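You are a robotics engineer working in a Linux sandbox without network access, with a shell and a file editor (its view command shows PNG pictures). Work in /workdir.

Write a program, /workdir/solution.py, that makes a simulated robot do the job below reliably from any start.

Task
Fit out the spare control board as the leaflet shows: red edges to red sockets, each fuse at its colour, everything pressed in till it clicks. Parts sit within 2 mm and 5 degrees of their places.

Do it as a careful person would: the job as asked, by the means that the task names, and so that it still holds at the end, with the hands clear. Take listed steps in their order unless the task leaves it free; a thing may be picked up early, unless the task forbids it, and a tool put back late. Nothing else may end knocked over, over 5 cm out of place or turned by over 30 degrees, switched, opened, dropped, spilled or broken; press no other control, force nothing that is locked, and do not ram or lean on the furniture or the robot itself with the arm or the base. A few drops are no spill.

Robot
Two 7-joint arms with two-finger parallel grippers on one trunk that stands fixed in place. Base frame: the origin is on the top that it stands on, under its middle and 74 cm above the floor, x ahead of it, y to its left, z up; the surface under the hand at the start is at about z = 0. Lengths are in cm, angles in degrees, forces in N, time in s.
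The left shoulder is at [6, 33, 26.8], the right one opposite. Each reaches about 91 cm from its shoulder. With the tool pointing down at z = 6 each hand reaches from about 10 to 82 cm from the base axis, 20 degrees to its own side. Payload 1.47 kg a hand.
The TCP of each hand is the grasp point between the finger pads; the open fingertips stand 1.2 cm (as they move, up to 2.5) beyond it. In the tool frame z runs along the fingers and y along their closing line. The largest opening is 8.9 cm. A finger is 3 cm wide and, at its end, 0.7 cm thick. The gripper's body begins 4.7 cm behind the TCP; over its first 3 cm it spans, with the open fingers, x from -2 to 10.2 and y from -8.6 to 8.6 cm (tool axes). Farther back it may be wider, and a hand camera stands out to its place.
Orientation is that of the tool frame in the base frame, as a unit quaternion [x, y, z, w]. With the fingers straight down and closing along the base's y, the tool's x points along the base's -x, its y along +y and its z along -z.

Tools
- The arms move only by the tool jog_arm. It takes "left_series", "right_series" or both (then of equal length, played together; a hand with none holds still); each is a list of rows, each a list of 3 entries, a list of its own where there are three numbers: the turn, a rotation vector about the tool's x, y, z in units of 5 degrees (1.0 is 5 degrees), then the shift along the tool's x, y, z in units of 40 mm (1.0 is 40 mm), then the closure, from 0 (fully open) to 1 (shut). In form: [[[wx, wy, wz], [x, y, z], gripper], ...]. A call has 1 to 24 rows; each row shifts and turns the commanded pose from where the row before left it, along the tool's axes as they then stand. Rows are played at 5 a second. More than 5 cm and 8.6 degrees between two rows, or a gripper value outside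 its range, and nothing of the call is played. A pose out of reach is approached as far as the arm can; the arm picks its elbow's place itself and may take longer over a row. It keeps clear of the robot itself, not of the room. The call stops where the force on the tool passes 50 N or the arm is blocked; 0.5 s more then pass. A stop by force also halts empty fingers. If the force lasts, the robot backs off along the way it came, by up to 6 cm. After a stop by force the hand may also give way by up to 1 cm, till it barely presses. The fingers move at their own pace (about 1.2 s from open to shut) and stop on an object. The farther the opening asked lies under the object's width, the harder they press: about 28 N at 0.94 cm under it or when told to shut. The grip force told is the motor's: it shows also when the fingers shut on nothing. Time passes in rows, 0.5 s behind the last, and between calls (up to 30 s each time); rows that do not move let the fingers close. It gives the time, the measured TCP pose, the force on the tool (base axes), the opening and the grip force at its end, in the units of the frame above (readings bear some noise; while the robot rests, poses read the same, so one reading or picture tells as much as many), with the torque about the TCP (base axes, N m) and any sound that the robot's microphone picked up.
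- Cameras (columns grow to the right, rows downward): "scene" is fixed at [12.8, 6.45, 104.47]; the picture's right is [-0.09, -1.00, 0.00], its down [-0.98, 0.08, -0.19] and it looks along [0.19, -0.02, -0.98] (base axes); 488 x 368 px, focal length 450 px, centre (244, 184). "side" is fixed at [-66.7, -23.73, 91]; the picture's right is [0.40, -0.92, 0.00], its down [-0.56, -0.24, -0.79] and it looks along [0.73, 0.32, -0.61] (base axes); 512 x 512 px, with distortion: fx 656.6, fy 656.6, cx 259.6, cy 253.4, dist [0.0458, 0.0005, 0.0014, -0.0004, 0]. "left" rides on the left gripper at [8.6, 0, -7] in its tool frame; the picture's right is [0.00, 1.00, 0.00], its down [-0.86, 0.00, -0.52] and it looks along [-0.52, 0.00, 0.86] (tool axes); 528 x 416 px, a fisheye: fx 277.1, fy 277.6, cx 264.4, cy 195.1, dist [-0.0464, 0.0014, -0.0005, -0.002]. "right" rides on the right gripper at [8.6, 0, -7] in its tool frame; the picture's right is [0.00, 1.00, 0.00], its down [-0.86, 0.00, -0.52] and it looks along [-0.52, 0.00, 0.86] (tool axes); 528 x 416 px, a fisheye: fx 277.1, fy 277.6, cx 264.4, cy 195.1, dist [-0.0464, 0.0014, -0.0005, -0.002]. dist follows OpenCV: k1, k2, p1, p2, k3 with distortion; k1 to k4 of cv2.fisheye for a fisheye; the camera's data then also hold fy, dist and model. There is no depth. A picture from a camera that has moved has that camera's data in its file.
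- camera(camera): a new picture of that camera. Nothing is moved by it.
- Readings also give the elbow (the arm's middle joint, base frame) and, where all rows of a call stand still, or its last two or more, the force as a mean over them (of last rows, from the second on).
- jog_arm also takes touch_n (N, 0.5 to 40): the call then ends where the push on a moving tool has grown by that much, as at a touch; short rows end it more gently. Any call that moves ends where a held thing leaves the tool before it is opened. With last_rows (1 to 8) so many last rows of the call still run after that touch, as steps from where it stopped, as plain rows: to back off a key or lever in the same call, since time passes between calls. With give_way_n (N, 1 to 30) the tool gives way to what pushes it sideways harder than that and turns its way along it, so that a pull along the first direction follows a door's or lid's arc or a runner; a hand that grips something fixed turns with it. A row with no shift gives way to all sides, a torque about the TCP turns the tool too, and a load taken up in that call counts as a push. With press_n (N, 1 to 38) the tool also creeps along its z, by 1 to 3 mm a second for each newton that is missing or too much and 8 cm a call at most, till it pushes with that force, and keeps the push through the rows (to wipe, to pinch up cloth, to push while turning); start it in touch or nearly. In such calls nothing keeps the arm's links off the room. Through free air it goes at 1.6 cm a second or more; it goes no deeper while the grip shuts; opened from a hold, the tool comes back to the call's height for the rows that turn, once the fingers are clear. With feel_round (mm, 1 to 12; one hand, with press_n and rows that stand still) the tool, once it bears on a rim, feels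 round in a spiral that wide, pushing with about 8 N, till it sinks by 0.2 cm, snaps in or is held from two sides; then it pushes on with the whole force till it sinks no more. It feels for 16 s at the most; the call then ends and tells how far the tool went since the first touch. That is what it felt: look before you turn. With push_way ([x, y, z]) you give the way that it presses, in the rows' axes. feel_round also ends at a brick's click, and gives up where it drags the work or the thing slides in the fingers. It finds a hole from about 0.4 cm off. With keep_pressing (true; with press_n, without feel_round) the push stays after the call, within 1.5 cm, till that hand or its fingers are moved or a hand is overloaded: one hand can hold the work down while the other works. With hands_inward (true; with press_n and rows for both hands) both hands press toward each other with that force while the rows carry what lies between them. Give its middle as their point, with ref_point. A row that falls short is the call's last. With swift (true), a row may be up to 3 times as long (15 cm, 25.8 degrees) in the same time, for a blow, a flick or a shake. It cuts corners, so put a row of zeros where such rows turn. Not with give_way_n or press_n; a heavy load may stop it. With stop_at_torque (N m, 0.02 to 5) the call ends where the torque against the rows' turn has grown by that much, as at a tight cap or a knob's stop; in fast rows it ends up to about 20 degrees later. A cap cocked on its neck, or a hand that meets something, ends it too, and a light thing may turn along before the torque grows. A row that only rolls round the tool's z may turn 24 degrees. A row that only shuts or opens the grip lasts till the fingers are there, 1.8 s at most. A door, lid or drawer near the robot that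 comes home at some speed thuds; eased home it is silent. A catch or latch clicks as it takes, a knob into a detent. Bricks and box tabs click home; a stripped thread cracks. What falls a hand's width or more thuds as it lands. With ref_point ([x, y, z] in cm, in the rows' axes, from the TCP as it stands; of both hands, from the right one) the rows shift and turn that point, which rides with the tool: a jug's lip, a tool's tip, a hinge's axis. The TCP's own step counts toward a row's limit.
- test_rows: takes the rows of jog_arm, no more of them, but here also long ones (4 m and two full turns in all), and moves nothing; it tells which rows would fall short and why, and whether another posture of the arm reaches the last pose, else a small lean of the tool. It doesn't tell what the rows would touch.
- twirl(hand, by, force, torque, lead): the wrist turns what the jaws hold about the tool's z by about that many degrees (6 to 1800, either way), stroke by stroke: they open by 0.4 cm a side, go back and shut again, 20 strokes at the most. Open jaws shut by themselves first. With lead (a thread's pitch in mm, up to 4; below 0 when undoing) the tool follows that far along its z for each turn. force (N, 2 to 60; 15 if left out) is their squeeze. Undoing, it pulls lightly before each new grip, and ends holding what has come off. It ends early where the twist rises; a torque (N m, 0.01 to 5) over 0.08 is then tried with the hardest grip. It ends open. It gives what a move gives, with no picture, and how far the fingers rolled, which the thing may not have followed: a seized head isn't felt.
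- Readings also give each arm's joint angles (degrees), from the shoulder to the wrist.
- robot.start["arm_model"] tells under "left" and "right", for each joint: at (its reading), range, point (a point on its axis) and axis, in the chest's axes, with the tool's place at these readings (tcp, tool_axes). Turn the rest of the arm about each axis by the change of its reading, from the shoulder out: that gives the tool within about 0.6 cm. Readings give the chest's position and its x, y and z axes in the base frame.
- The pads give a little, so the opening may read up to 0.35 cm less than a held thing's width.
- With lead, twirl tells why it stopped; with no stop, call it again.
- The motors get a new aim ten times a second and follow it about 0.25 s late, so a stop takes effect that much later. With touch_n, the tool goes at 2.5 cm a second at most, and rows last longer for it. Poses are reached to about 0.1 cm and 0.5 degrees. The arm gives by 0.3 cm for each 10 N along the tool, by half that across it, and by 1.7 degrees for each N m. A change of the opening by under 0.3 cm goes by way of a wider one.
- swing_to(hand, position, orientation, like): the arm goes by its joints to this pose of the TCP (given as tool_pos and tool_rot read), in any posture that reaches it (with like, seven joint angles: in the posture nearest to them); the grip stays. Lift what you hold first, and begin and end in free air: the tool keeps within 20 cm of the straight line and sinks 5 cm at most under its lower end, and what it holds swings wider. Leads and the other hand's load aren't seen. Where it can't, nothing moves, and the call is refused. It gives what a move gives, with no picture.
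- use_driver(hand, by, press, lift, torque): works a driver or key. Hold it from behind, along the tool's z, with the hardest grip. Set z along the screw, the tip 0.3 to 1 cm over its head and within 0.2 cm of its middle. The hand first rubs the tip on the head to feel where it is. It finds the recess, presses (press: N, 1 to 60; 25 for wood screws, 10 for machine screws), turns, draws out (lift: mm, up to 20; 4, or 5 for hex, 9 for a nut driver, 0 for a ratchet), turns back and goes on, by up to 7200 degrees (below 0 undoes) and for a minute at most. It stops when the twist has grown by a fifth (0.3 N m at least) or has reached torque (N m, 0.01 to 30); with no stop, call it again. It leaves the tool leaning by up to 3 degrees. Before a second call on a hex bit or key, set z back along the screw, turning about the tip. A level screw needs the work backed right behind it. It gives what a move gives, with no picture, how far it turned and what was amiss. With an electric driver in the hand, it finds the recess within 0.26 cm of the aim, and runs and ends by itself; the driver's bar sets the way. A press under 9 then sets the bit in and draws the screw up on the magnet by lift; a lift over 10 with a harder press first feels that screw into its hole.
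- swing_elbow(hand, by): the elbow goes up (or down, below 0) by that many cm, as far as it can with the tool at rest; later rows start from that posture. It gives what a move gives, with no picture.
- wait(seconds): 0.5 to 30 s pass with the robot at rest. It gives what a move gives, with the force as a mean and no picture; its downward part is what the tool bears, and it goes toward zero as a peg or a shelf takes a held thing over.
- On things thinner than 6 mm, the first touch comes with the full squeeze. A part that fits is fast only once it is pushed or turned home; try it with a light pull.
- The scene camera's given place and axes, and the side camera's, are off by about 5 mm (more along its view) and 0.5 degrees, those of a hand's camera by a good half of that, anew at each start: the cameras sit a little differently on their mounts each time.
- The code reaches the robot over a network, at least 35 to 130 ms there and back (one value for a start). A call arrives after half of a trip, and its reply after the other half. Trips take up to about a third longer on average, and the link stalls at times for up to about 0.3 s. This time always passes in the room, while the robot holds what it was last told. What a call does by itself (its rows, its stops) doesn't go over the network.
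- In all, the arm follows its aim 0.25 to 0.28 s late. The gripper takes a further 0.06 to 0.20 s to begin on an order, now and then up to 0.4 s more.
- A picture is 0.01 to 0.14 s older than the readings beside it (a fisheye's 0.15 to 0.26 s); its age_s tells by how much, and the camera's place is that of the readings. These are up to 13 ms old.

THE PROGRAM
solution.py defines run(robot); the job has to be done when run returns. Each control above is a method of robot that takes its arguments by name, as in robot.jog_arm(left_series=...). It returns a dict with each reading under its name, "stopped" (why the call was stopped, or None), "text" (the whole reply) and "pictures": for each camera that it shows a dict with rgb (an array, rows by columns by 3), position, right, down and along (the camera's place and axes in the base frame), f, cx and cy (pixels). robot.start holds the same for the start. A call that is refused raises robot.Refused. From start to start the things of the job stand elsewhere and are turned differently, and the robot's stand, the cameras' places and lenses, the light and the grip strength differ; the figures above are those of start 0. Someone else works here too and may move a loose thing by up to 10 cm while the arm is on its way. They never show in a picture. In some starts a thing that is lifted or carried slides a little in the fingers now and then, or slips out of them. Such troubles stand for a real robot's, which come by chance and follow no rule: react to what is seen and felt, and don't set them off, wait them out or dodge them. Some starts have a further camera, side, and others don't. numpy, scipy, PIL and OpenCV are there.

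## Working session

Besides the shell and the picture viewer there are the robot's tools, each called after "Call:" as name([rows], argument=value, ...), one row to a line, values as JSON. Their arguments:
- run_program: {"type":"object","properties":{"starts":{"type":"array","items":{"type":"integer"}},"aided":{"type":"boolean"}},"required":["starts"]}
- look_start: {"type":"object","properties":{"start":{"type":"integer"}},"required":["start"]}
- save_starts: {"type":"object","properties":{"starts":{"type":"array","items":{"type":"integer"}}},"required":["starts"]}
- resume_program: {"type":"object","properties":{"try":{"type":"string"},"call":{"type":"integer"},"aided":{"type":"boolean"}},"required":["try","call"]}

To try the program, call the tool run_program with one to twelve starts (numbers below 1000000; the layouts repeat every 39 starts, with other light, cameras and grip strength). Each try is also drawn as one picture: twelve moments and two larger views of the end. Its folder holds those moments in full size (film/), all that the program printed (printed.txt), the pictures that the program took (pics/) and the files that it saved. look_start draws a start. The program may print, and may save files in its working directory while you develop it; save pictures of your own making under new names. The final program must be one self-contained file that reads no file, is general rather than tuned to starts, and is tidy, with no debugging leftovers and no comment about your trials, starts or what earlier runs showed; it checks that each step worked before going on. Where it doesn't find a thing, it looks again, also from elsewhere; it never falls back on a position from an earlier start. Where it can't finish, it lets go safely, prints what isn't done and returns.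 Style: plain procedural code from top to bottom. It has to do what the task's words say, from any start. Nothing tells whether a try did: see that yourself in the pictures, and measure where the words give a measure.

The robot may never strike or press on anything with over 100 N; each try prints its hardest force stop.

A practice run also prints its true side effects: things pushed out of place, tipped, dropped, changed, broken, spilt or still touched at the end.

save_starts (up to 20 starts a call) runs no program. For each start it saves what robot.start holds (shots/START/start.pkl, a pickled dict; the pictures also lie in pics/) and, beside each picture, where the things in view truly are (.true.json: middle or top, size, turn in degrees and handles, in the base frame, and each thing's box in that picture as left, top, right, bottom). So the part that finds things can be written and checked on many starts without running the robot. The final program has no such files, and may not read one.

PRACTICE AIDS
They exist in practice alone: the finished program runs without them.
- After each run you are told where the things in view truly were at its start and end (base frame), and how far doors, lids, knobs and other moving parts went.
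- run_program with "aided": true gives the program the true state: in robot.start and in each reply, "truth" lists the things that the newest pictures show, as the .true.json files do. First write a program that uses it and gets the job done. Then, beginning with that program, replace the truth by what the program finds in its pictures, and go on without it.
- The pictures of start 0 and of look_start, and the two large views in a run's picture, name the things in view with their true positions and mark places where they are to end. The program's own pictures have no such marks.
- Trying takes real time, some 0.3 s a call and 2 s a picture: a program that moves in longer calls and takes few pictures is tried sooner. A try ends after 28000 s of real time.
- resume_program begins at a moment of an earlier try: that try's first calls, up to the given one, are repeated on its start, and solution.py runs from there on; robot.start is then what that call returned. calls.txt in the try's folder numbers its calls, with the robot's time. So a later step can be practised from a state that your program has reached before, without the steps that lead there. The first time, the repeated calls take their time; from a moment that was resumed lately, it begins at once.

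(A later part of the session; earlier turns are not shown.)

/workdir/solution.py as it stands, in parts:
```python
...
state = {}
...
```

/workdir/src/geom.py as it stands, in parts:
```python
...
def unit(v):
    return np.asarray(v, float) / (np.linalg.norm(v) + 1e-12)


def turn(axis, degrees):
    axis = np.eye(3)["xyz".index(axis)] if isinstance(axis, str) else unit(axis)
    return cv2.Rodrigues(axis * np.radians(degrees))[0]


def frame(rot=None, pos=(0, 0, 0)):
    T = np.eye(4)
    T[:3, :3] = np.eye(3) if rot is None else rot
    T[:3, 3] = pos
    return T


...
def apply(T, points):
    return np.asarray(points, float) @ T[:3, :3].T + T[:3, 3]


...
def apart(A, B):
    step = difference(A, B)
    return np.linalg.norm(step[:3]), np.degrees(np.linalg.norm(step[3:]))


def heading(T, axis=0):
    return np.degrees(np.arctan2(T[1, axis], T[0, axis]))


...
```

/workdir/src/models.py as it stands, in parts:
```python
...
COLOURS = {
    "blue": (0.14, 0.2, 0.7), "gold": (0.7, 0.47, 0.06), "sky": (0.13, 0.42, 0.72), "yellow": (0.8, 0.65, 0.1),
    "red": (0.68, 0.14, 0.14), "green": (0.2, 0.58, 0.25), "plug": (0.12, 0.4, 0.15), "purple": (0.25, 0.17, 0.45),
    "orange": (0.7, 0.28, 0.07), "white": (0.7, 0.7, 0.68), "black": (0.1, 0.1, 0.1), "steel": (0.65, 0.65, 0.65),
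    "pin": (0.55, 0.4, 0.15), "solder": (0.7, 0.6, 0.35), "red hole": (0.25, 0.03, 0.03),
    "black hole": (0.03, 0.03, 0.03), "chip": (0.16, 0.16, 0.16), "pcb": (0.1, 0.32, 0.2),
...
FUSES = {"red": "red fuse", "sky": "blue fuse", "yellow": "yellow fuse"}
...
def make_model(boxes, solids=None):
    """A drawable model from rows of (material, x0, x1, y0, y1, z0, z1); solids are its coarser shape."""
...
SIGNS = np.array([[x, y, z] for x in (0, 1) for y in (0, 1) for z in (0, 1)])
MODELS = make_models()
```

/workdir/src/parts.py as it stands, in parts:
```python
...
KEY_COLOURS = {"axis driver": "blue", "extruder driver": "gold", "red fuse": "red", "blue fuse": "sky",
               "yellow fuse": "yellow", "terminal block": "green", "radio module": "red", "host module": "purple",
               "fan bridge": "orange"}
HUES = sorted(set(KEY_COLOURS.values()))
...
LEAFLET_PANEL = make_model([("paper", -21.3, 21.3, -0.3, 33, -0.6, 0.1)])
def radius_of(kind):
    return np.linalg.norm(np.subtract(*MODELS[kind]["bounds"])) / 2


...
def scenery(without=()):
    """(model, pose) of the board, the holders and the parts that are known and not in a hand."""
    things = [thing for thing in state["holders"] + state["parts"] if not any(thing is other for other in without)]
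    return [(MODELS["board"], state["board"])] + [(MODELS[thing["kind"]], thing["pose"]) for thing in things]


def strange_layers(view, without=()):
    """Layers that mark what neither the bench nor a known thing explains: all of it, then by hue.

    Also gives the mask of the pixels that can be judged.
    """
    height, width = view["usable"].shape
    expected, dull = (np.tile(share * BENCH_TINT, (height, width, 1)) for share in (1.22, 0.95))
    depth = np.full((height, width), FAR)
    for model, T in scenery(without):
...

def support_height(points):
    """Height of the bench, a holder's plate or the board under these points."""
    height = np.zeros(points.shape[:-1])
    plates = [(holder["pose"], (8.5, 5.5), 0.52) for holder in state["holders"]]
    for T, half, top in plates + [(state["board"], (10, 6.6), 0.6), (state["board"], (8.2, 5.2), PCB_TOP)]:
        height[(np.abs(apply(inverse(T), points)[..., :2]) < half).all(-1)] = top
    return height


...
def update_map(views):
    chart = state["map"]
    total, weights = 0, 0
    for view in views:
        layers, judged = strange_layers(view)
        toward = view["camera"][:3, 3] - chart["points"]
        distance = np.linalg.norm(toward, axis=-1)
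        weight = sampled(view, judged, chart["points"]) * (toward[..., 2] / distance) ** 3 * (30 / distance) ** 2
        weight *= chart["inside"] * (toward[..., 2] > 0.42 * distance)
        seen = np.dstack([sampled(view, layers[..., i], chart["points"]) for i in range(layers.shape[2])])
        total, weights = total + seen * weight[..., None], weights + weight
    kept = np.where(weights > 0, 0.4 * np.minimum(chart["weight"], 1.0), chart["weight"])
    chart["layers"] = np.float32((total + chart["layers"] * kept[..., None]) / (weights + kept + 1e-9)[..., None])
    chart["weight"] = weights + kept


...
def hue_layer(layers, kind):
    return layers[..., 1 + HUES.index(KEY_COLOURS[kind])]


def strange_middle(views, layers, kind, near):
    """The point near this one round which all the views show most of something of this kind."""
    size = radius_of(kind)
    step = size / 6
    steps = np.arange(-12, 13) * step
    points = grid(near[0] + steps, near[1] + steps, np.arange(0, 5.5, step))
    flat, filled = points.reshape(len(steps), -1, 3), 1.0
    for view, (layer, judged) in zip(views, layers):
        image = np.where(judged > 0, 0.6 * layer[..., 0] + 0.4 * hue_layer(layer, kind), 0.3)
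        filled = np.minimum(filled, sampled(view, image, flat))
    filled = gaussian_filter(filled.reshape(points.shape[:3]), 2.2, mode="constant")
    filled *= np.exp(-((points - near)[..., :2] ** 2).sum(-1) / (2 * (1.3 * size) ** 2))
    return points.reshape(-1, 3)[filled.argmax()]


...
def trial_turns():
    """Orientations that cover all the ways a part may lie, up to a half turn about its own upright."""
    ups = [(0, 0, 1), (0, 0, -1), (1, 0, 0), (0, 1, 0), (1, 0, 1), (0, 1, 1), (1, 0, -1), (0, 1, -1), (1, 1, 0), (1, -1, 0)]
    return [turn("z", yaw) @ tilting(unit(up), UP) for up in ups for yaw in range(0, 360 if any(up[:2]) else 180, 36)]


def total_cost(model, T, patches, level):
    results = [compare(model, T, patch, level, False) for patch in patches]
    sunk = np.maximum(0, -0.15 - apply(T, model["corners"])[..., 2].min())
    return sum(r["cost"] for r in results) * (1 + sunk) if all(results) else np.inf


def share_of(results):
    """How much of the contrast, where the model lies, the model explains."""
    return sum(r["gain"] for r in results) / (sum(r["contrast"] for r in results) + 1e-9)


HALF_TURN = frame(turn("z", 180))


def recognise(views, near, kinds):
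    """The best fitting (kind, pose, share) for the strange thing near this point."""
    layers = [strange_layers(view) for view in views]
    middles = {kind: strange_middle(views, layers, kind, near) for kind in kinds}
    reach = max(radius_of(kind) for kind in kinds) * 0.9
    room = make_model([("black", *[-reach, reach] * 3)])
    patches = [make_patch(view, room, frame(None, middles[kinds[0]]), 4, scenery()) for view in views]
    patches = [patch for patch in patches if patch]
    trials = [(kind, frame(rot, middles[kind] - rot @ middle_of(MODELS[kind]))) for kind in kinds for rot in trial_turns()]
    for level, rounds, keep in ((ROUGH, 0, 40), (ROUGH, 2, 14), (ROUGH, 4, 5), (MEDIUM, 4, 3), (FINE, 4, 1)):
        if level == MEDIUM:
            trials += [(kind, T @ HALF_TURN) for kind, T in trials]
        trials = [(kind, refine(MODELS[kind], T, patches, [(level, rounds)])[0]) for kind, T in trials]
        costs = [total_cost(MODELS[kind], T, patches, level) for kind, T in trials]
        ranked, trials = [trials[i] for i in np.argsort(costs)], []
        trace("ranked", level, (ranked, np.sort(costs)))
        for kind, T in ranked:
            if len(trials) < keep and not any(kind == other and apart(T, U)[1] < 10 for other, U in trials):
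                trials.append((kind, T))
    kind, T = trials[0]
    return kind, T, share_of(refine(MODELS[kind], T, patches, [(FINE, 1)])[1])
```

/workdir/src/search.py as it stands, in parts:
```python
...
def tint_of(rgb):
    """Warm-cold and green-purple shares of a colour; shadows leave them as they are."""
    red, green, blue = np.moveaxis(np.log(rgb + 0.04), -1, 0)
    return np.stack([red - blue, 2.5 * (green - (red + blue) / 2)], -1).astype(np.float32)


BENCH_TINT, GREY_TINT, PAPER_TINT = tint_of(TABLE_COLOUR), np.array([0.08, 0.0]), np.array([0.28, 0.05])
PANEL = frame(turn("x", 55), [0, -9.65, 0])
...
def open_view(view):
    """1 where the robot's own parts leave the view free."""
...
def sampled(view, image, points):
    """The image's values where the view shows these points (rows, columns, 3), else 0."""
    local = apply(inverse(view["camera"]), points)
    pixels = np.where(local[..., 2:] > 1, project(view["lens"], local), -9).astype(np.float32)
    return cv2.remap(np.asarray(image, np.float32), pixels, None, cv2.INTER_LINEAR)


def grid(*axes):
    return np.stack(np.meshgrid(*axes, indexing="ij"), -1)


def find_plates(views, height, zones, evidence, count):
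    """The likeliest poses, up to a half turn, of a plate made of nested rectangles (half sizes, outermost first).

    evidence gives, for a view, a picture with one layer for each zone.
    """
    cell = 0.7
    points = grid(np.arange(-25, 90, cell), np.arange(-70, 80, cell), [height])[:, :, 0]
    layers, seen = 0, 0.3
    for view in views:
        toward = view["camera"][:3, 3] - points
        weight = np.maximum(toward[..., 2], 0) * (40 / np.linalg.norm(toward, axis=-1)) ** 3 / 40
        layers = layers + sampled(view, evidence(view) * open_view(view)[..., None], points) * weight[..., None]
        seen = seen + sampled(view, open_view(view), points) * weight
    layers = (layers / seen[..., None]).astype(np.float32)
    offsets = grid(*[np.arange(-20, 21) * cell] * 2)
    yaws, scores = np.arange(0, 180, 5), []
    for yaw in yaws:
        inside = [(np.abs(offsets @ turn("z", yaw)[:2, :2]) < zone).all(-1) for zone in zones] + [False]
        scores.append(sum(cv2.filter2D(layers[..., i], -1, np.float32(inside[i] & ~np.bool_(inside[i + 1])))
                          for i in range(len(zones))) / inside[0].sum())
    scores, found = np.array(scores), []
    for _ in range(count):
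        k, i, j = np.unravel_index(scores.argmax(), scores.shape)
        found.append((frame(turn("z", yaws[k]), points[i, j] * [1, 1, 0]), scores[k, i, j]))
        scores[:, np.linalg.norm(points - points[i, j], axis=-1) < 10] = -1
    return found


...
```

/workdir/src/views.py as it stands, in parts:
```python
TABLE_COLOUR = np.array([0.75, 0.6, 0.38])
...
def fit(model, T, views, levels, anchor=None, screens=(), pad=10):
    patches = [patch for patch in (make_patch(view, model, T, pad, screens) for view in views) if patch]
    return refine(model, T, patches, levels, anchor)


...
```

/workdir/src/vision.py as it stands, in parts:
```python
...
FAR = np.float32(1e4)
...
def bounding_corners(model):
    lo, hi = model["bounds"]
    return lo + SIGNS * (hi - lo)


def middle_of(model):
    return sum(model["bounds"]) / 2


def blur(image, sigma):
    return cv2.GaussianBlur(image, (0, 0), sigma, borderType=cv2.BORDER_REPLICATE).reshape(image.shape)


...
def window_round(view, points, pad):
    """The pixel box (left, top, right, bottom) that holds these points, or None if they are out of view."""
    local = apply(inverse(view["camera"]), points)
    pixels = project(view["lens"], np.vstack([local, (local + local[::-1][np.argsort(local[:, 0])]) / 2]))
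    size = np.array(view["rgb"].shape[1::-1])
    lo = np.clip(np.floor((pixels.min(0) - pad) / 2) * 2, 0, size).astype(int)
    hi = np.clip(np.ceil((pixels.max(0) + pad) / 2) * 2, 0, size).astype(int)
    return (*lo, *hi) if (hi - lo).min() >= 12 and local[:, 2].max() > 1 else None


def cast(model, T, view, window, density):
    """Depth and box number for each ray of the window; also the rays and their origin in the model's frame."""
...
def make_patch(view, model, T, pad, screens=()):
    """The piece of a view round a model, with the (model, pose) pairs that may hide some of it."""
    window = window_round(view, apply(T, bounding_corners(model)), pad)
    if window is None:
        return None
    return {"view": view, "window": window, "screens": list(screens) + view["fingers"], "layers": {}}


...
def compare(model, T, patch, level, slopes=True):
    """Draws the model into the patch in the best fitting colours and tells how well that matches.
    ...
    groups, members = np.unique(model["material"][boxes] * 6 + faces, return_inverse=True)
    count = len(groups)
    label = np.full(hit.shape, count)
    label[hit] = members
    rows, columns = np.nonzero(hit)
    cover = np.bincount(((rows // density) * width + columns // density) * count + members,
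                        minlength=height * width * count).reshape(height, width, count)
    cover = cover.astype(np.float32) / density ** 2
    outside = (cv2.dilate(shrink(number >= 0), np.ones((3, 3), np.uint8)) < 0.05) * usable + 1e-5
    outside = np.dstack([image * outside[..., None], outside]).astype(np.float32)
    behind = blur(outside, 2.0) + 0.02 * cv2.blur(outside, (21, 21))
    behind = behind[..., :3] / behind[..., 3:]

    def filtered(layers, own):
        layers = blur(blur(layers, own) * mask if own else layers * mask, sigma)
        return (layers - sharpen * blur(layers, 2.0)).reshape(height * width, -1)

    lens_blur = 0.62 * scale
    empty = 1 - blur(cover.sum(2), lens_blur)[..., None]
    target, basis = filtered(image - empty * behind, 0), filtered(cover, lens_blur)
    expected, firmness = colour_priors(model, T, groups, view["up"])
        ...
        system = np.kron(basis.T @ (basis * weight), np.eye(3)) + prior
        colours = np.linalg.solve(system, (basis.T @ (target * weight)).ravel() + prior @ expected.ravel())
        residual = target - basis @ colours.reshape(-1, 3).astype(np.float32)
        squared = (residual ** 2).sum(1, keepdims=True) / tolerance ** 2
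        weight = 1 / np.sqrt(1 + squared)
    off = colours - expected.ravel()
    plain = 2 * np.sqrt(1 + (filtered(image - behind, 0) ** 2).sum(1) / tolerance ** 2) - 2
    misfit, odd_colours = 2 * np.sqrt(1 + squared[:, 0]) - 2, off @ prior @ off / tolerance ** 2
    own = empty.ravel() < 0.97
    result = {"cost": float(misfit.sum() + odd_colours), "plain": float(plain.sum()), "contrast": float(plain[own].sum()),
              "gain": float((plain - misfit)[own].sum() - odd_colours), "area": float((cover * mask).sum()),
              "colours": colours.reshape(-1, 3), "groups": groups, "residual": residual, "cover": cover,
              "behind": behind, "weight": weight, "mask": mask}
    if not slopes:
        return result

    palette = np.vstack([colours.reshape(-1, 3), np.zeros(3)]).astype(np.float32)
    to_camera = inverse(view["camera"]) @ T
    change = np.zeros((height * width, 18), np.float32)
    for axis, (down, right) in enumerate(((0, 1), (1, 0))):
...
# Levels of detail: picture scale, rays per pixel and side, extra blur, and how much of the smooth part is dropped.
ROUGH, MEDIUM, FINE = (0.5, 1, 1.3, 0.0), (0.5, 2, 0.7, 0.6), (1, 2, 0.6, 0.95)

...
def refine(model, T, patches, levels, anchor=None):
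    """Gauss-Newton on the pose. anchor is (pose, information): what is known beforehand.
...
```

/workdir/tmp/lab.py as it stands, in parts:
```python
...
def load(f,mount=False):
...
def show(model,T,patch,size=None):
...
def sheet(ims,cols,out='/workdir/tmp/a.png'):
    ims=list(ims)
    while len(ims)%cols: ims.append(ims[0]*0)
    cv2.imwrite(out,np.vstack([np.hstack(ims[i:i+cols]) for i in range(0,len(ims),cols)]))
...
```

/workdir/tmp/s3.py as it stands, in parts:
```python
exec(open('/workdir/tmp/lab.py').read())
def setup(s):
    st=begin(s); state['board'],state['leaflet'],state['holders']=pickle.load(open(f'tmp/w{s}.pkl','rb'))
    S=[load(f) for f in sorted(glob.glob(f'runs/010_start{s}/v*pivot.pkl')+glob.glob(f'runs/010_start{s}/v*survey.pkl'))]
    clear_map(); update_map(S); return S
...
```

View /workdir/tmp/a19.png

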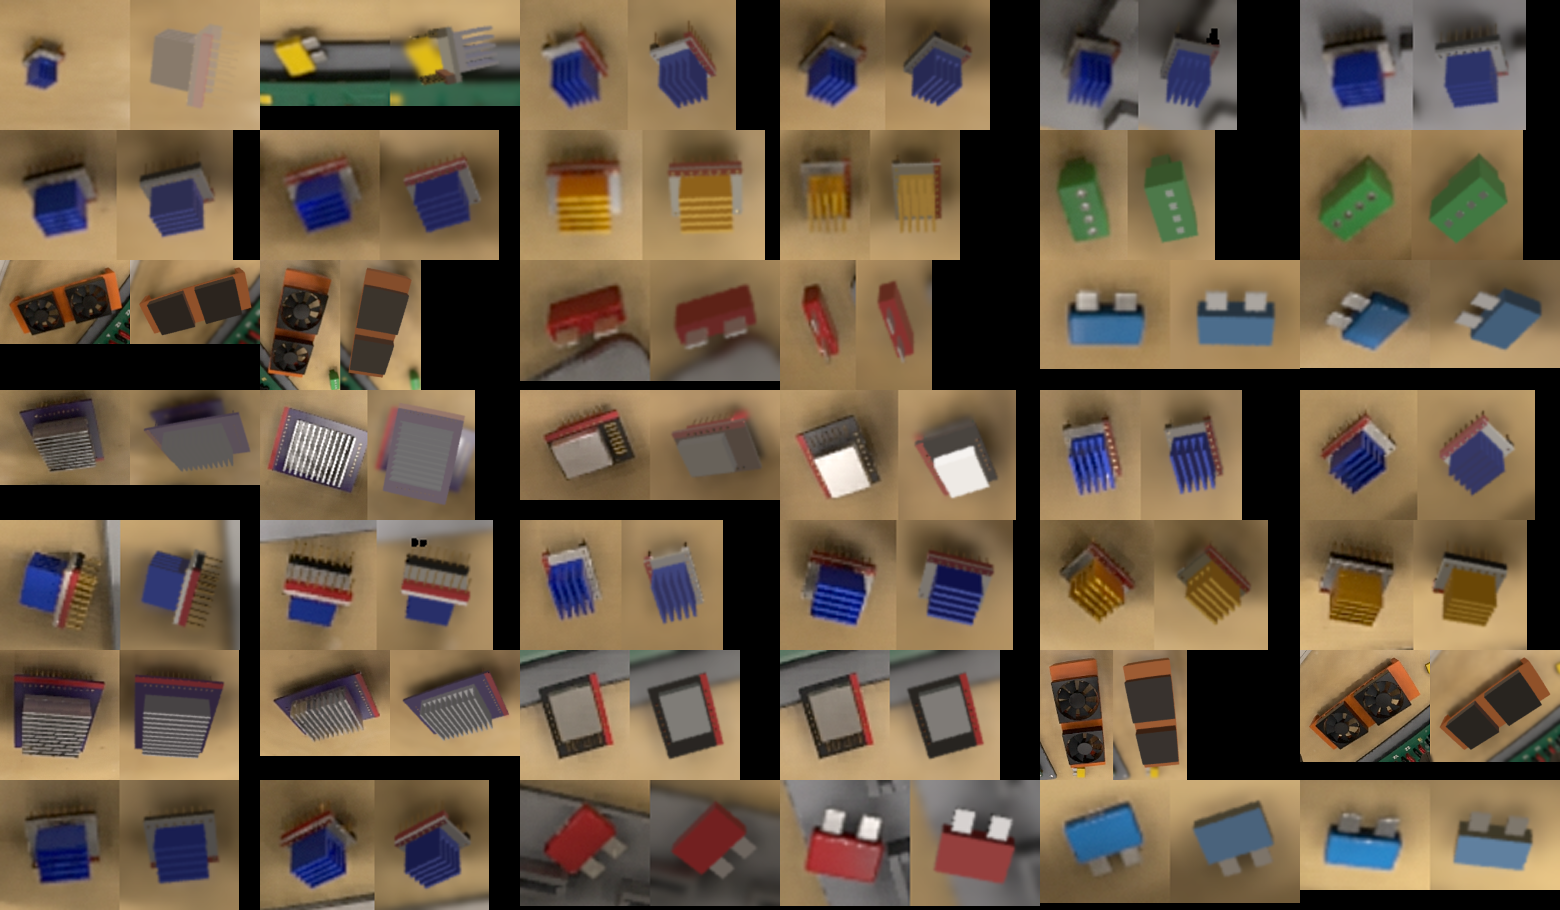

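```bash
cd /workdir && python - <<'E'
s=open('src/vision.py').read()
s=s.replace("lo = np.clip(np.floor((pixels.min(0) - pad) / 2) * 2, 0, size)","lo = np.clip(np.floor((pixels.min(0) - pad) / 4) * 4, 0, size)")
s=s.replace("hi = np.clip(np.ceil((pixels.max(0) + pad) / 2) * 2, 0, size)","hi = np.clip(np.ceil((pixels.max(0) + pad) / 4) * 4, 0, size)")
s=s.replace('''ROUGH, MEDIUM, FINE = (0.5, 1, 1.3, 0.0),''','''COARSE, ROUGH, MEDIUM, FINE = (0.25, 1, 1.6, 0.0), (0.5, 1, 1.3, 0.0),''')
s=s.replace('''    own = empty.ravel() < 0.97
''','''    own = empty.ravel() < 0.97
    materials = (cover * mask).reshape(-1, count) @ np.eye(len(model["names"]), dtype=np.float32)[groups // 6]
''')
s=s.replace('''"area": float((cover * mask).sum()),
''','''"area": float(materials.sum()),
              "tints": materials.T ** 2 @ np.c_[tint_of(image).reshape(-1, 2), np.ones(len(own))] / scale ** 2,
''')
open('src/vision.py','w').write(s)
s=open('src/parts.py').read()
a=s.index("def total_cost(")
s=s[:a]+'''def share_of(results):
    """How much of the contrast, where the model lies, the model explains."""
    return sum(r["gain"] for r in results) / (sum(r["contrast"] for r in results) + 1e-9)


def hue_agreement(model, results, material):
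    """From 0 to 1, how well the pixels of this material have its hue; 0.5 where it is not seen."""
    if material not in model["names"] or not results:
        return 0.5
    *total, area = sum(r["tints"][model["names"].index(material)] for r in results)
    seen, expected = np.array(total) / (area + 1e-9) - GREY_TINT, tint_of(np.array(COLOURS[material]))
    along = seen @ unit(expected)
    agreement = (along - np.linalg.norm(seen - along * unit(expected))) / (0.3 * np.linalg.norm(expected))
    return (np.clip(agreement, 0, 1) * area + 4) / (area + 8)


def total_cost(kind, T, patches, level):
    model = MODELS[kind]
    results = [compare(model, T, patch, level, False) for patch in patches]
    if not all(results):
        return np.inf
    sunk = np.maximum(0, -0.15 - apply(T, model["corners"])[..., 2].min())
    odd = 1 - hue_agreement(model, results, KEY_COLOURS[kind]) + (level[1] > 1) * (1 - hue_agreement(model, results, "red"))
    return sum(r["cost"] for r in results) * (1 + sunk + 0.25 * odd)


HALF_TURN = frame(turn("z", 180))


def recognise(views, layers, near, kind):
    """The pose in which a part of this kind best fits the strange thing near this point."""
    model, middle, reach = MODELS[kind], strange_middle(views, layers, kind, near), 0.9 * radius_of(kind)
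    room = make_model([("black", *[-reach, reach] * 3)])
    patches = [patch for patch in (make_patch(view, room, frame(None, middle), 4, scenery()) for view in views) if patch]
    first = COARSE if reach > 2.5 else ROUGH
    trials = [frame(rot, middle - rot @ middle_of(model)) for rot in trial_turns()]
    for level, rounds, keep in ((first, 0, 45), (first, 2, 16), (first, 5, 6), (ROUGH, 3, 3), (MEDIUM, 4, 3), (FINE, 4, 1)):
        if level == MEDIUM:
            trials += [T @ HALF_TURN for T in trials]
        trials = [refine(model, T, patches, [(level, rounds)])[0] for T in trials]
        costs = [total_cost(kind, T, patches, level) for T in trials]
        ranked, trials = [trials[i] for i in np.argsort(costs)], []
        trace("ranked", level, (ranked, np.sort(costs)))
        for T in ranked:
            if len(trials) < keep and all(apart(T, other)[1] > 10 for other in trials):
                trials.append(T)
    return trials[0]


def judge(kind, T, views, without=()):
    """How well a part in this pose explains the views: share of the contrast, its hue, and its red edge's lead."""
    model = MODELS[kind]
    patches = [patch for patch in (make_patch(view, model, T, 8, scenery(without)) for view in views) if patch]
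    own, turned = ([r for r in (compare(model, pose, patch, FINE, False) for patch in patches) if r]
                   for pose in (T, T @ HALF_TURN))
    return (share_of(own), hue_agreement(model, own, KEY_COLOURS[kind]),
            hue_agreement(model, own, "red") - hue_agreement(model, turned, "red"))
'''
open('src/parts.py','w').write(s)
E
cat > tmp/r1.py <<'E'
__name__='x'; exec(open('/workdir/tmp/s3.py').read())
ims=[]; last={}
def trace(n,l,x):
    if n=='ranked': last[l]=x
for s in map(int,sys.argv[1:]):
    S=setup(s); state['board'],state['mount']=pickle.load(open(f'tmp/cal{s}.pkl','rb'))
    groups={}
    for f in sorted(glob.glob(f'runs/010_start{s}/v*.pkl')):
        if 'survey' in f or 'pivot' in f: continue
        v=load(f); groups.setdefault(str(v['d']['extra']),[]).append(v)
    for V in groups.values():
        t=V[0]['d']['extra']; c=np.array(t['centre']); Ls=[strange_layers(v) for v in V]
        P=grid(c[0]+np.arange(-2,2.1,.1),c[1]+np.arange(-2,2.1,.1),[c[2]])[:,:,0]
        am=np.mean([[sampled(v,l[0][...,i]*l[1],P).sum()*.01 for i in range(1+len(HUES))] for v,l in zip(V,Ls)],0)
        k=max(FUSES.values(),key=lambda k:hue_layer(am,k)) if t['name']=='blade fuse' else t['name']
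        t0=time.time(); T=recognise(V,Ls,c+[.4,-.4,0],k); m=MODELS[k]
        print(s,k[:8],'t%.1f'%(time.time()-t0),np.array(judge(k,T,V)).round(2),'err %.2f'%np.linalg.norm(apply(T,middle_of(m))-c),'tilt',round(np.degrees(np.arccos(T[2,2]))),t['tilt'],'dyaw',round(heading(T)-t['yaw'])%360,[(round(c_/last[FINE][1][0],2).item(),int(apart(U,T)[1])) for U,c_ in zip(*last[FINE])][1:],' '.join(f'{h}{a:.1f}' for h,a in zip(['all']+HUES,am) if a>.05))
        ims.append(np.hstack([show(m,T,make_patch(v,m,T,10,scenery()),130) for v in (V+V)[:2]]))
sheet(ims,3,f'tmp/a{sys.argv[1]}.png')
E
python tmp/r1.py 5 12 > tmp/o1.txt & python tmp/r1.py 19 36 > tmp/o2.txt; wait; cat tmp/o1.txt tmp/o2.txt
```

```text
5 axis dri t2.7 [0.78 1.   0.96] err 0.05 tilt 0 0 dyaw 1 [(1.4, 179), (2.05, 30)] all4.7 blue2.6 orange0.1 purple0.8 red0.2
5 axis dri t2.2 [0.61 1.   0.83] err 0.10 tilt 1 0 dyaw 359 [(1.33, 179), (1.53, 89)] all4.5 blue2.3 orange0.1 purple0.8 red0.4
5 axis dri t2.4 [0.86 0.05 0.81] err 0.09 tilt 179 180 dyaw 0 [(1.3, 179), (2.87, 58)] all3.5 gold0.2 orange0.5 red0.3 yellow0.1
5 extruder t2.6 [0.65 1.   0.29] err 0.02 tilt 3 0 dyaw 0 [(1.12, 179), (1.16, 12)] all4.7 gold3.3 orange1.7 red0.1 yellow3.2
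5 red fuse t1.3 [0.98 0.99 0.  ] err 0.97 tilt 84 90 dyaw 182 [(1.0, 180), (2.61, 177)] all3.7 red3.2
5 fan brid t4.6 [0.7 1.  0. ] err 0.05 tilt 0 0 dyaw 180 [(1.0, 180), (1.95, 179)] all15.8 gold0.2 orange5.0 red0.9
5 axis dri t2.8 [0.66 1.   0.94] err 0.04 tilt 0 0 dyaw 1 [(1.58, 179), (1.82, 23)] all4.7 blue2.2 orange0.2 purple1.2 red0.3
5 blue fus t1.4 [0.73 1.   0.  ] err 0.39 tilt 102 105 dyaw 359 [(1.0, 179), (1.28, 164)] all4.2 sky2.6
5 yellow f t1.4 [0.75 1.   0.  ] err 0.10 tilt 91 90 dyaw 0 [(1.0, 180), (1.83, 179)] all3.7 gold3.1 orange0.1 yellow3.1
5 host mod t4.2 [-0.16  0.98 -0.26] err 0.16 tilt 27 7 dyaw 98 [(1.02, 122), (1.03, 179)] all15.7 purple2.6 red0.1
5 radio mo t2.2 [ 0.06  0.03 -0.04] err 0.55 tilt 65 0 dyaw 253 [(1.07, 104), (1.26, 139)] all2.8 orange0.3 red0.3
12 axis dri t2.7 [0.79 1.   0.87] err 0.07 tilt 0 0 dyaw 0 [(1.63, 179), (2.93, 177)] all6.6 blue3.5 gold0.1 orange0.4 purple0.9 red0.4 yellow0.1
12 axis dri t2.4 [0.75 1.   0.9 ] err 0.05 tilt 1 0 dyaw 0 [(1.31, 179)] all6.7 blue4.3 orange0.3 purple0.3 red0.7 sky0.2
12 axis dri t2.8 [0.79 1.   0.52] err 0.04 tilt 0 0 dyaw 0 [(1.14, 179), (1.72, 178)] all6.5 blue3.7 gold0.2 orange0.5 purple1.1 red0.2 yellow0.1
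12 axis dri t2.6 [0.75 1.   0.57] err 0.09 tilt 1 0 dyaw 0 [(1.14, 179), (1.7, 90)] all6.2 blue3.7 gold0.1 orange0.4 purple1.0 red0.2
12 host mod t4.0 [0.73 1.   0.99] err 0.10 tilt 0 0 dyaw 0 [(1.45, 179), (3.18, 90)] all15.7 purple2.9 red0.1
12 radio mo t2.4 [0.83 0.02 0.02] err 3.14 tilt 6 41 dyaw 252 [(1.03, 176), (1.03, 179)] all7.7 gold0.2 orange0.6 red0.8 yellow0.1
12 terminal t1.8 [0.71 1.   0.  ] err 0.05 tilt 1 0 dyaw 1 [(1.38, 179), (1.61, 95)] all5.8 gold0.9 green4.2 yellow1.2
12 fan brid t4.4 [0.59 1.   0.  ] err 0.08 tilt 0 0 dyaw 180 [(1.0, 180), (1.12, 74)] all14.6 gold1.0 orange7.0 red0.1 yellow0.1
12 red fuse t1.5 [0.65 1.   0.  ] err 3.50 tilt 100 90 dyaw 74 [(1.37, 156), (1.37, 85)] all4.2 orange0.5 red2.9
12 blue fus t1.2 [0.6 1.  0. ] err 0.11 tilt 87 90 dyaw 1 [(1.0, 180), (1.6, 38)] all4.0 sky1.7
12 yellow f t1.2 [0.78 1.   0.  ] err 0.10 tilt 64 62 dyaw 1 [(1.0, 179), (1.33, 104)] all4.3 gold3.1 orange0.4 yellow3.0
19 axis dri t2.9 [-0.19  0.   -0.  ] err 4.77 tilt 73 0 dyaw 103 [(1.06, 149), (1.08, 111)] 
19 axis dri t2.4 [0.8  1.   0.64] err 0.05 tilt 0 0 dyaw 0 [(1.42, 179), (2.41, 178)] all6.5 blue3.6 gold0.2 orange0.4 purple1.3 red0.3 yellow0.1
19 axis dri t2.3 [0.78 1.   0.54] err 0.07 tilt 1 0 dyaw 0 [(1.14, 179), (1.77, 175)] all5.5 blue4.1 gold0.1 orange0.1 purple0.5 yellow0.1
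19 axis dri t2.4 [0.82 1.   0.9 ] err 0.08 tilt 0 0 dyaw 0 [(1.37, 179), (2.55, 81)] all5.7 blue3.3 orange0.2 purple1.0 red0.2
19 extruder t2.4 [ 0.65  1.   -0.03] err 0.05 tilt 1 0 dyaw 359 [(1.34, 179), (1.81, 178)] all3.9 gold2.5 orange1.4 yellow2.4
19 terminal t1.8 [0.63 1.   0.  ] err 0.04 tilt 2 0 dyaw 0 [(1.54, 179), (1.64, 177)] all5.7 gold0.8 green4.0 yellow1.2
19 fan brid t5.2 [0.58 1.   0.  ] err 0.04 tilt 2 2 dyaw 0 [(1.0, 180), (1.38, 154)] all14.9 gold0.8 orange5.8 red0.8
19 red fuse t1.5 [0.58 1.   0.  ] err 0.11 tilt 179 180 dyaw 358 [(1.0, 180), (1.46, 23)] all2.3 orange0.6 red1.1
19 blue fus t1.2 [0.79 1.   0.  ] err 0.11 tilt 92 90 dyaw 0 [(1.0, 179), (2.54, 179)] all4.4 sky2.4
19 host mod t4.1 [ 0.06  0.38 -0.07] err 0.56 tilt 34 0 dyaw 186 [(1.26, 19), (1.4, 173)] all15.4 purple1.0 red0.2
19 radio mo t2.1 [0.59 0.94 0.92] err 0.23 tilt 15 0 dyaw 358 [(1.41, 178), (2.06, 179)] all6.2 orange0.3 red0.9
36 axis dri t2.7 [0.61 1.   0.75] err 0.13 tilt 2 0 dyaw 0 [(1.29, 179), (1.65, 81)] all4.6 blue2.3 orange0.2 purple0.8 red0.3
36 axis dri t2.7 [0.71 1.   0.98] err 0.08 tilt 100 100 dyaw 2 [(1.36, 179), (2.7, 93)] all4.7 blue1.8 gold0.3 orange0.4 purple0.3 red0.7 yellow0.3
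36 axis dri t2.6 [0.58 1.   0.95] err 0.16 tilt 1 0 dyaw 359 [(1.32, 179), (1.57, 119)] all4.7 blue2.5 orange0.2 purple0.8 red0.3
36 extruder t2.7 [0.73 1.   0.55] err 0.04 tilt 1 0 dyaw 0 [(1.15, 179), (1.61, 99)] all5.1 gold3.7 orange1.7 red0.1 yellow3.6
36 host mod t3.8 [0.6  1.   0.89] err 0.18 tilt 1 0 dyaw 0 [(1.3, 179), (4.0, 150)] all16.0 purple2.3 red0.2
36 radio mo t2.5 [0.87 0.99 0.98] err 0.15 tilt 27 25 dyaw 0 [(1.9, 115), (2.01, 60)] all4.4 gold0.1 orange0.2 red0.8
36 fan brid t4.5 [0.59 1.   0.  ] err 0.07 tilt 1 0 dyaw 180 [(1.0, 180), (1.99, 79)] all15.3 gold1.1 orange5.6 red0.8 yellow0.1
36 axis dri t2.6 [0.81 1.   0.96] err 0.12 tilt 0 0 dyaw 0 [(1.3, 179), (2.01, 93)] all5.9 blue3.5 gold0.2 orange0.4 purple0.6 red0.3 yellow0.1
36 red fuse t1.4 [0.8 1.  0. ] err 0.12 tilt 91 90 dyaw 0 [(1.0, 180), (1.18, 46)] all3.7 red2.8
36 blue fus t1.3 [0.8 1.  0. ] err 0.12 tilt 91 90 dyaw 0 [(1.0, 179), (1.38, 179)] all4.0 sky2.5
```

View /workdir/tmp/a5.png

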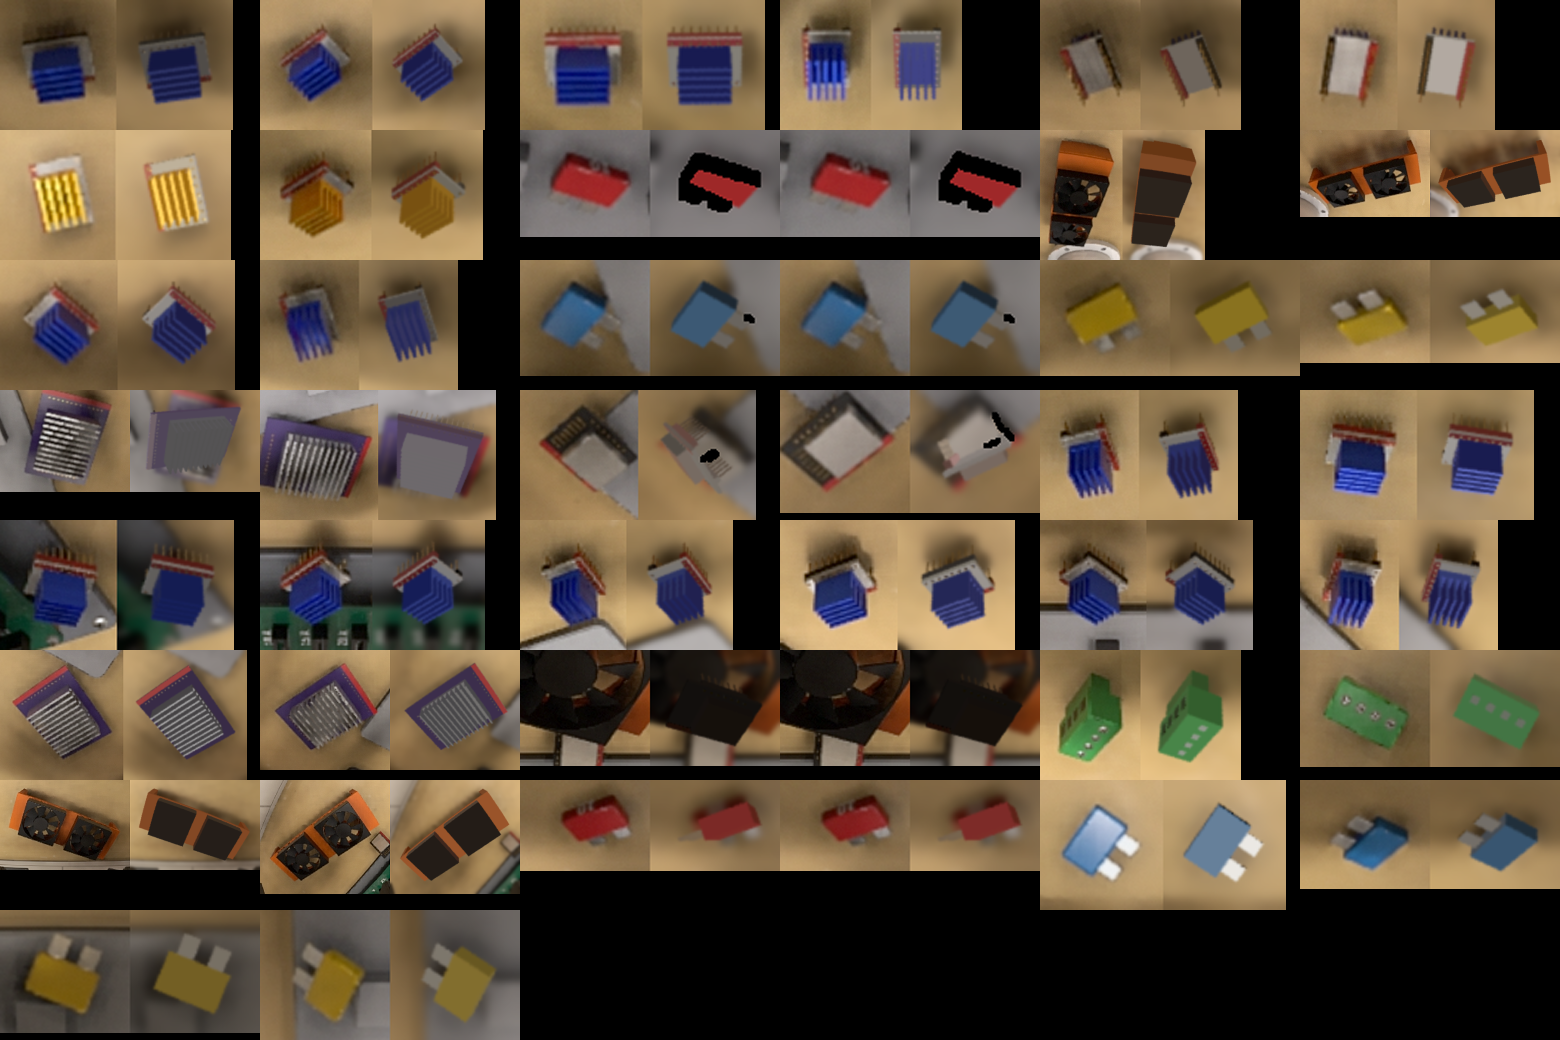

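```bash
cd /workdir && cat > tmp/r6.py <<'E'
__name__='x'; exec(open('/workdir/tmp/s3.py').read())
def trace(n,l,x):
    if n=='ranked':
        d=[min(apart(U,R)[1],apart(U@HALF_TURN,R)[1])+15*np.linalg.norm(apply(U,middle_of(m))-c) for U in x[0]]; i=int(np.argmin(d))
        print('   ',l,'nearest rank',i,'of',len(d),'d %.0f'%d[i],'cost %.0f best %.0f (d %.0f)'%(x[1][i],x[1][0],d[0]))
for s,name in ((5,'host'),(19,'host'),(5,'radio')):
    S=setup(s); state['board'],state['mount']=pickle.load(open(f'tmp/cal{s}.pkl','rb'))
    V=[load(f) for f in sorted(glob.glob(f'runs/010_start{s}/v*{name}.pkl'))]
    t=V[0]['d']['extra']; c=np.array(t['centre']); Ls=[strange_layers(v) for v in V]; k=t['name']; m=MODELS[k]
    rot=turn('z',t['yaw']); R=frame(rot,c-rot@middle_of(m)); R=fit(m,R,V,[(ROUGH,4),(MEDIUM,4),(FINE,4)],None,scenery())[0]
    print(s,name,'middle err',strange_middle(V,Ls,k,c+[.4,-.4,0])-c,'ref',judge(k,R,V))
    T=recognise(V,Ls,c+[.4,-.4,0],k)
E
python tmp/r6.py
```

```text
5 host middle err [ 0.4    0.191 -0.118] ref (0.4249376951495025, np.float64(0.9991765417326076), np.float64(0.9892216608740007))
    (0.25, 1, 1.6, 0.0) nearest rank 25 of 90 d 24 cost 313 best 224 (d 77)
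    (0.25, 1, 1.6, 0.0) nearest rank 5 of 45 d 19 cost 236 best 185 (d 68)
    (0.25, 1, 1.6, 0.0) nearest rank 7 of 16 d 16 cost 231 best 154 (d 92)
    (0.5, 1, 1.3, 0.0) nearest rank 4 of 6 d 62 cost 1447 best 1087 (d 85)
    (0.5, 2, 0.7, 0.6) nearest rank 0 of 6 d 85 cost 3875 best 3875 (d 85)
    (1, 2, 0.6, 0.95) nearest rank 1 of 3 d 85 cost 36890 best 36014 (d 89)
19 host middle err [0.4   0.191 0.773] ref (0.3237113444247813, np.float64(0.6047088619771256), np.float64(0.6476932363329728))
    (0.25, 1, 1.6, 0.0) nearest rank 37 of 90 d 20 cost 377 best 178 (d 104)
    (0.25, 1, 1.6, 0.0) nearest rank 0 of 45 d 13 cost 202 best 202 (d 13)
    (0.25, 1, 1.6, 0.0) nearest rank 4 of 16 d 17 cost 255 best 150 (d 60)
    (0.5, 1, 1.3, 0.0) nearest rank 5 of 6 d 18 cost 1732 best 1075 (d 61)
    (0.5, 2, 0.7, 0.6) nearest rank 1 of 6 d 42 cost 4348 best 4285 (d 62)
    (1, 2, 0.6, 0.95) nearest rank 0 of 3 d 43 cost 36545 best 36545 (d 43)
5 radio middle err [ 0.086 -1.029 -0.043] ref (0.823900455196264, np.float64(0.9324697367408336), np.float64(0.92327301307364))
    (0.5, 1, 1.3, 0.0) nearest rank 79 of 90 d 26 cost 578 best 199 (d 114)
    (0.5, 1, 1.3, 0.0) nearest rank 44 of 45 d 77 cost 402 best 168 (d 117)
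    (0.5, 1, 1.3, 0.0) nearest rank 11 of 16 d 79 cost 223 best 170 (d 95)
    (0.5, 1, 1.3, 0.0) nearest rank 1 of 6 d 85 cost 175 best 158 (d 98)
    (0.5, 2, 0.7, 0.6) nearest rank 0 of 6 d 80 cost 392 best 392 (d 80)
    (1, 2, 0.6, 0.95) nearest rank 2 of 3 d 82 cost 2636 best 2089 (d 101)
```

```bash
cd /workdir && python - <<'E'
s=open('src/parts.py').read()
a=s.index("def strange_layers("); b=s.index("def support_height")
s=s[:a]+'''def study(view):
    """Marks in the view what neither the bench nor a known thing explains: in all, then by hue.

    Also notes which pixels can be judged, and how the view would look without the strange things.
    """
    height, width = view["usable"].shape
    albedo, depth = np.tile(np.float32(TABLE_COLOUR), (height, width, 1)), np.full((height, width), FAR)
    for model, T in scenery():
        window = window_round(view, apply(T, bounding_corners(model)), 12)
        if window is not None:
            area = np.s_[window[1]:window[3], window[0]:window[2]]
            reach, number = cast(model, T, view, window, 1)[:2]
            nearer = reach < depth[area]
            depth[area][nearer], albedo[area][nearer] = reach[nearer], model["colours"][model["material"][number[nearer]]]
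    on_thing = (depth < FAR)[..., None]
    vivid = 1.22 * tint_of(albedo) + on_thing * GREY_TINT
    dull = np.where(on_thing, GREY_TINT, 0.95 * BENCH_TINT)
    kernel = cv2.getStructuringElement(cv2.MORPH_ELLIPSE, (2 * int(2.5 + 25 / view["camera"][2, 3]) + 1,) * 2)
    excess = np.zeros((height, width), np.float32)
    for angle in np.arange(12) * np.pi / 6:
        way = np.float32([np.cos(angle), np.sin(angle)])
        excess = np.maximum(excess, view["tint"] @ way - cv2.dilate(np.maximum(vivid @ way, dull @ way), kernel))
    strange = np.clip((excess - 0.12 - 0.15 * (np.linalg.norm(vivid - dull, axis=-1) > 0.3)) / 0.15, 0, 1).astype(np.float32)
    colour = view["tint"] - GREY_TINT
    strength = np.linalg.norm(colour, axis=-1) + 1e-6
    layers = [strange]
    for hue in HUES:
        match = colour @ np.float32(unit(tint_of(np.array(COLOURS[hue])))) / strength
        layers.append(strange * np.clip((match - 0.88) / 0.07, 0, 1) * np.clip((strength - 0.3) / 0.3, 0, 1))
    panel = cast(LEAFLET_PANEL, state["leaflet"] @ PANEL, view, (0, 0, width, height), 0.5)[1] >= 0
    panel = cv2.resize(cv2.dilate(panel.astype(np.uint8), np.ones((3, 3), np.uint8)), (width, height))
    view["strange"], view["judged"] = np.dstack(layers), open_view(view) * (1 - panel)
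    plain = (1 - strange) * view["judged"] + 1e-4
    light, dark = (cv2.blur(image.sum(2) * plain, (81, 81)) for image in (view["rgb"], albedo))
    shade = np.clip(view["rgb"].sum(2) / albedo.sum(2) * dark / light, 0.6, 1.15)
    view["ground"] = albedo * (light / dark * (shade + strange * (1 - shade)))[..., None]


'''+s[b:]
s=s.replace('''        layers, judged = strange_layers(view)
''','''        study(view)
''')
s=s.replace('''sampled(view, judged, chart["points"])''','''sampled(view, view["judged"], chart["points"])''')
s=s.replace('''np.dstack([sampled(view, layers[..., i], chart["points"]) for i in range(layers.shape[2])])''','''np.dstack([sampled(view, layer, chart["points"]) for layer in cv2.split(view["strange"])])''')
s=s.replace("def strange_middle(views, layers, kind, near)","def strange_middle(views, kind, near)")
s=s.replace('''    for view, (layer, judged) in zip(views, layers):
        image = np.where(judged > 0, 0.6 * layer[..., 0] + 0.4 * hue_layer(layer, kind), 0.3)
''','''    for view in views:
        unlike = np.clip(np.abs(view["rgb"] - view["ground"]).sum(2) / view["ground"].sum(2) * 4 - 0.5, 0, 1)
        image = 0.7 * np.maximum(view["strange"][..., 0], unlike) + 0.3 * hue_layer(view["strange"], kind)
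        image = np.where(view["judged"] > 0, image, 0.3)
''')
s=s.replace("def recognise(views, layers, near, kind)","def recognise(views, near, kind)").replace("strange_middle(views, layers, kind, near)","strange_middle(views, kind, near)")
s=s.replace('''    sunk = np.maximum(0, -0.15 - apply(T, model["corners"])[..., 2].min())
''','''    corners = apply(T, model["centres"][:, None] + (2 * SIGNS - 1) * model["halves"][:, None])
    sunk = 2 * max(0, (support_height(corners) - corners[..., 2]).max() - 0.3)
''')
open('src/parts.py','w').write(s)
s=open('src/search.py').read()
s=s.replace("np.array([0.08, 0.0]), np.array([0.28, 0.05])","np.float32([0.08, 0]), np.float32([0.28, 0.05])")
open('src/search.py','w').write(s)
s=open('src/vision.py').read()
s=s.replace('''    outside = (cv2.dilate(shrink(number >= 0), np.ones((3, 3), np.uint8)) < 0.05) * usable + 1e-5
    outside = np.dstack([image * outside[..., None], outside]).astype(np.float32)
    behind = blur(outside, 2.0) + 0.02 * cv2.blur(outside, (21, 21))
    behind = behind[..., :3] / behind[..., 3:]
''','''    if "ground" in patch and not sharpen:
        behind = shrink(patch["ground"])
    else:
        outside = (cv2.dilate(shrink(number >= 0), np.ones((3, 3), np.uint8)) < 0.05) * usable + 1e-5
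        outside = np.dstack([image * outside[..., None], outside]).astype(np.float32)
        behind = blur(outside, 2.0) + 0.02 * cv2.blur(outside, (21, 21))
        behind = behind[..., :3] / behind[..., 3:]
''')
s=s.replace("(0.25, 1, 1.6, 0.0)","(0.25, 2, 1.6, 0.0)")
open('src/vision.py','w').write(s)
s=open('src/parts.py').read()
s=s.replace('''    first = COARSE if''','''    for patch in patches:
        left, top, right, bottom = patch["window"]
        patch["ground"] = patch["view"]["ground"][top:bottom, left:right]
    first = COARSE if''')
s=s.replace("(level[1] > 1) *","(level[3] > 0) *")
open('src/parts.py','w').write(s)
for f in ('tmp/r1.py','tmp/r6.py'):
    s=open(f).read()
    s=s.replace("Ls=[strange_layers(v) for v in V]","[study(v) for v in V]").replace("V,Ls,","V,").replace("l[0][...,i]*l[1]","v['strange'][...,i]*v['judged']").replace("for v,l in zip(V,Ls)","for v in V")
    open(f,'w').write(s)
E
python tmp/r6.py
```

```text
5 host middle err [0.4   0.191 0.473] ref (0.4249376951495025, np.float64(0.9991765417326076), np.float64(0.9892216608740007))
    (0.25, 2, 1.6, 0.0) nearest rank 0 of 90 d 27 cost 845 best 845 (d 27)
    (0.25, 2, 1.6, 0.0) nearest rank 2 of 45 d 17 cost 768 best 594 (d 19)
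    (0.25, 2, 1.6, 0.0) nearest rank 0 of 16 d 13 cost 546 best 546 (d 13)
    (0.5, 1, 1.3, 0.0) nearest rank 0 of 6 d 8 cost 2980 best 2980 (d 8)
    (0.5, 2, 0.7, 0.6) nearest rank 1 of 6 d 6 cost 2676 best 2061 (d 6)
    (1, 2, 0.6, 0.95) nearest rank 1 of 3 d 6 cost 13230 best 10398 (d 6)
19 host middle err [0.4   0.191 0.182] ref (0.3237113444247813, np.float64(0.6047088570792223), np.float64(0.6476932325955027))
    (0.25, 2, 1.6, 0.0) nearest rank 0 of 90 d 14 cost 915 best 915 (d 14)
    (0.25, 2, 1.6, 0.0) nearest rank 0 of 45 d 9 cost 812 best 812 (d 9)
    (0.25, 2, 1.6, 0.0) nearest rank 1 of 16 d 11 cost 1194 best 1083 (d 24)
    (0.5, 1, 1.3, 0.0) nearest rank 0 of 6 d 5 cost 3925 best 3925 (d 5)
    (0.5, 2, 0.7, 0.6) nearest rank 4 of 6 d 3 cost 2535 best 1914 (d 4)
    (1, 2, 0.6, 0.95) nearest rank 0 of 2 d 1 cost 16367 best 16367 (d 1)
5 radio middle err [-0.229 -0.4   -0.357] ref (0.823900455196264, np.float64(0.932469736333738), np.float64(0.9232730126665444))
    (0.5, 1, 1.3, 0.0) nearest rank 0 of 90 d 19 cost 350 best 350 (d 19)
    (0.5, 1, 1.3, 0.0) nearest rank 0 of 45 d 15 cost 188 best 188 (d 15)
    (0.5, 1, 1.3, 0.0) nearest rank 1 of 16 d 2 cost 77 best 73 (d 8)
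    (0.5, 1, 1.3, 0.0) nearest rank 0 of 6 d 3 cost 78 best 78 (d 3)
    (0.5, 2, 0.7, 0.6) nearest rank 1 of 6 d 1 cost 109 best 106 (d 1)
    (1, 2, 0.6, 0.95) nearest rank 0 of 3 d 1 cost 473 best 473 (d 1)
```

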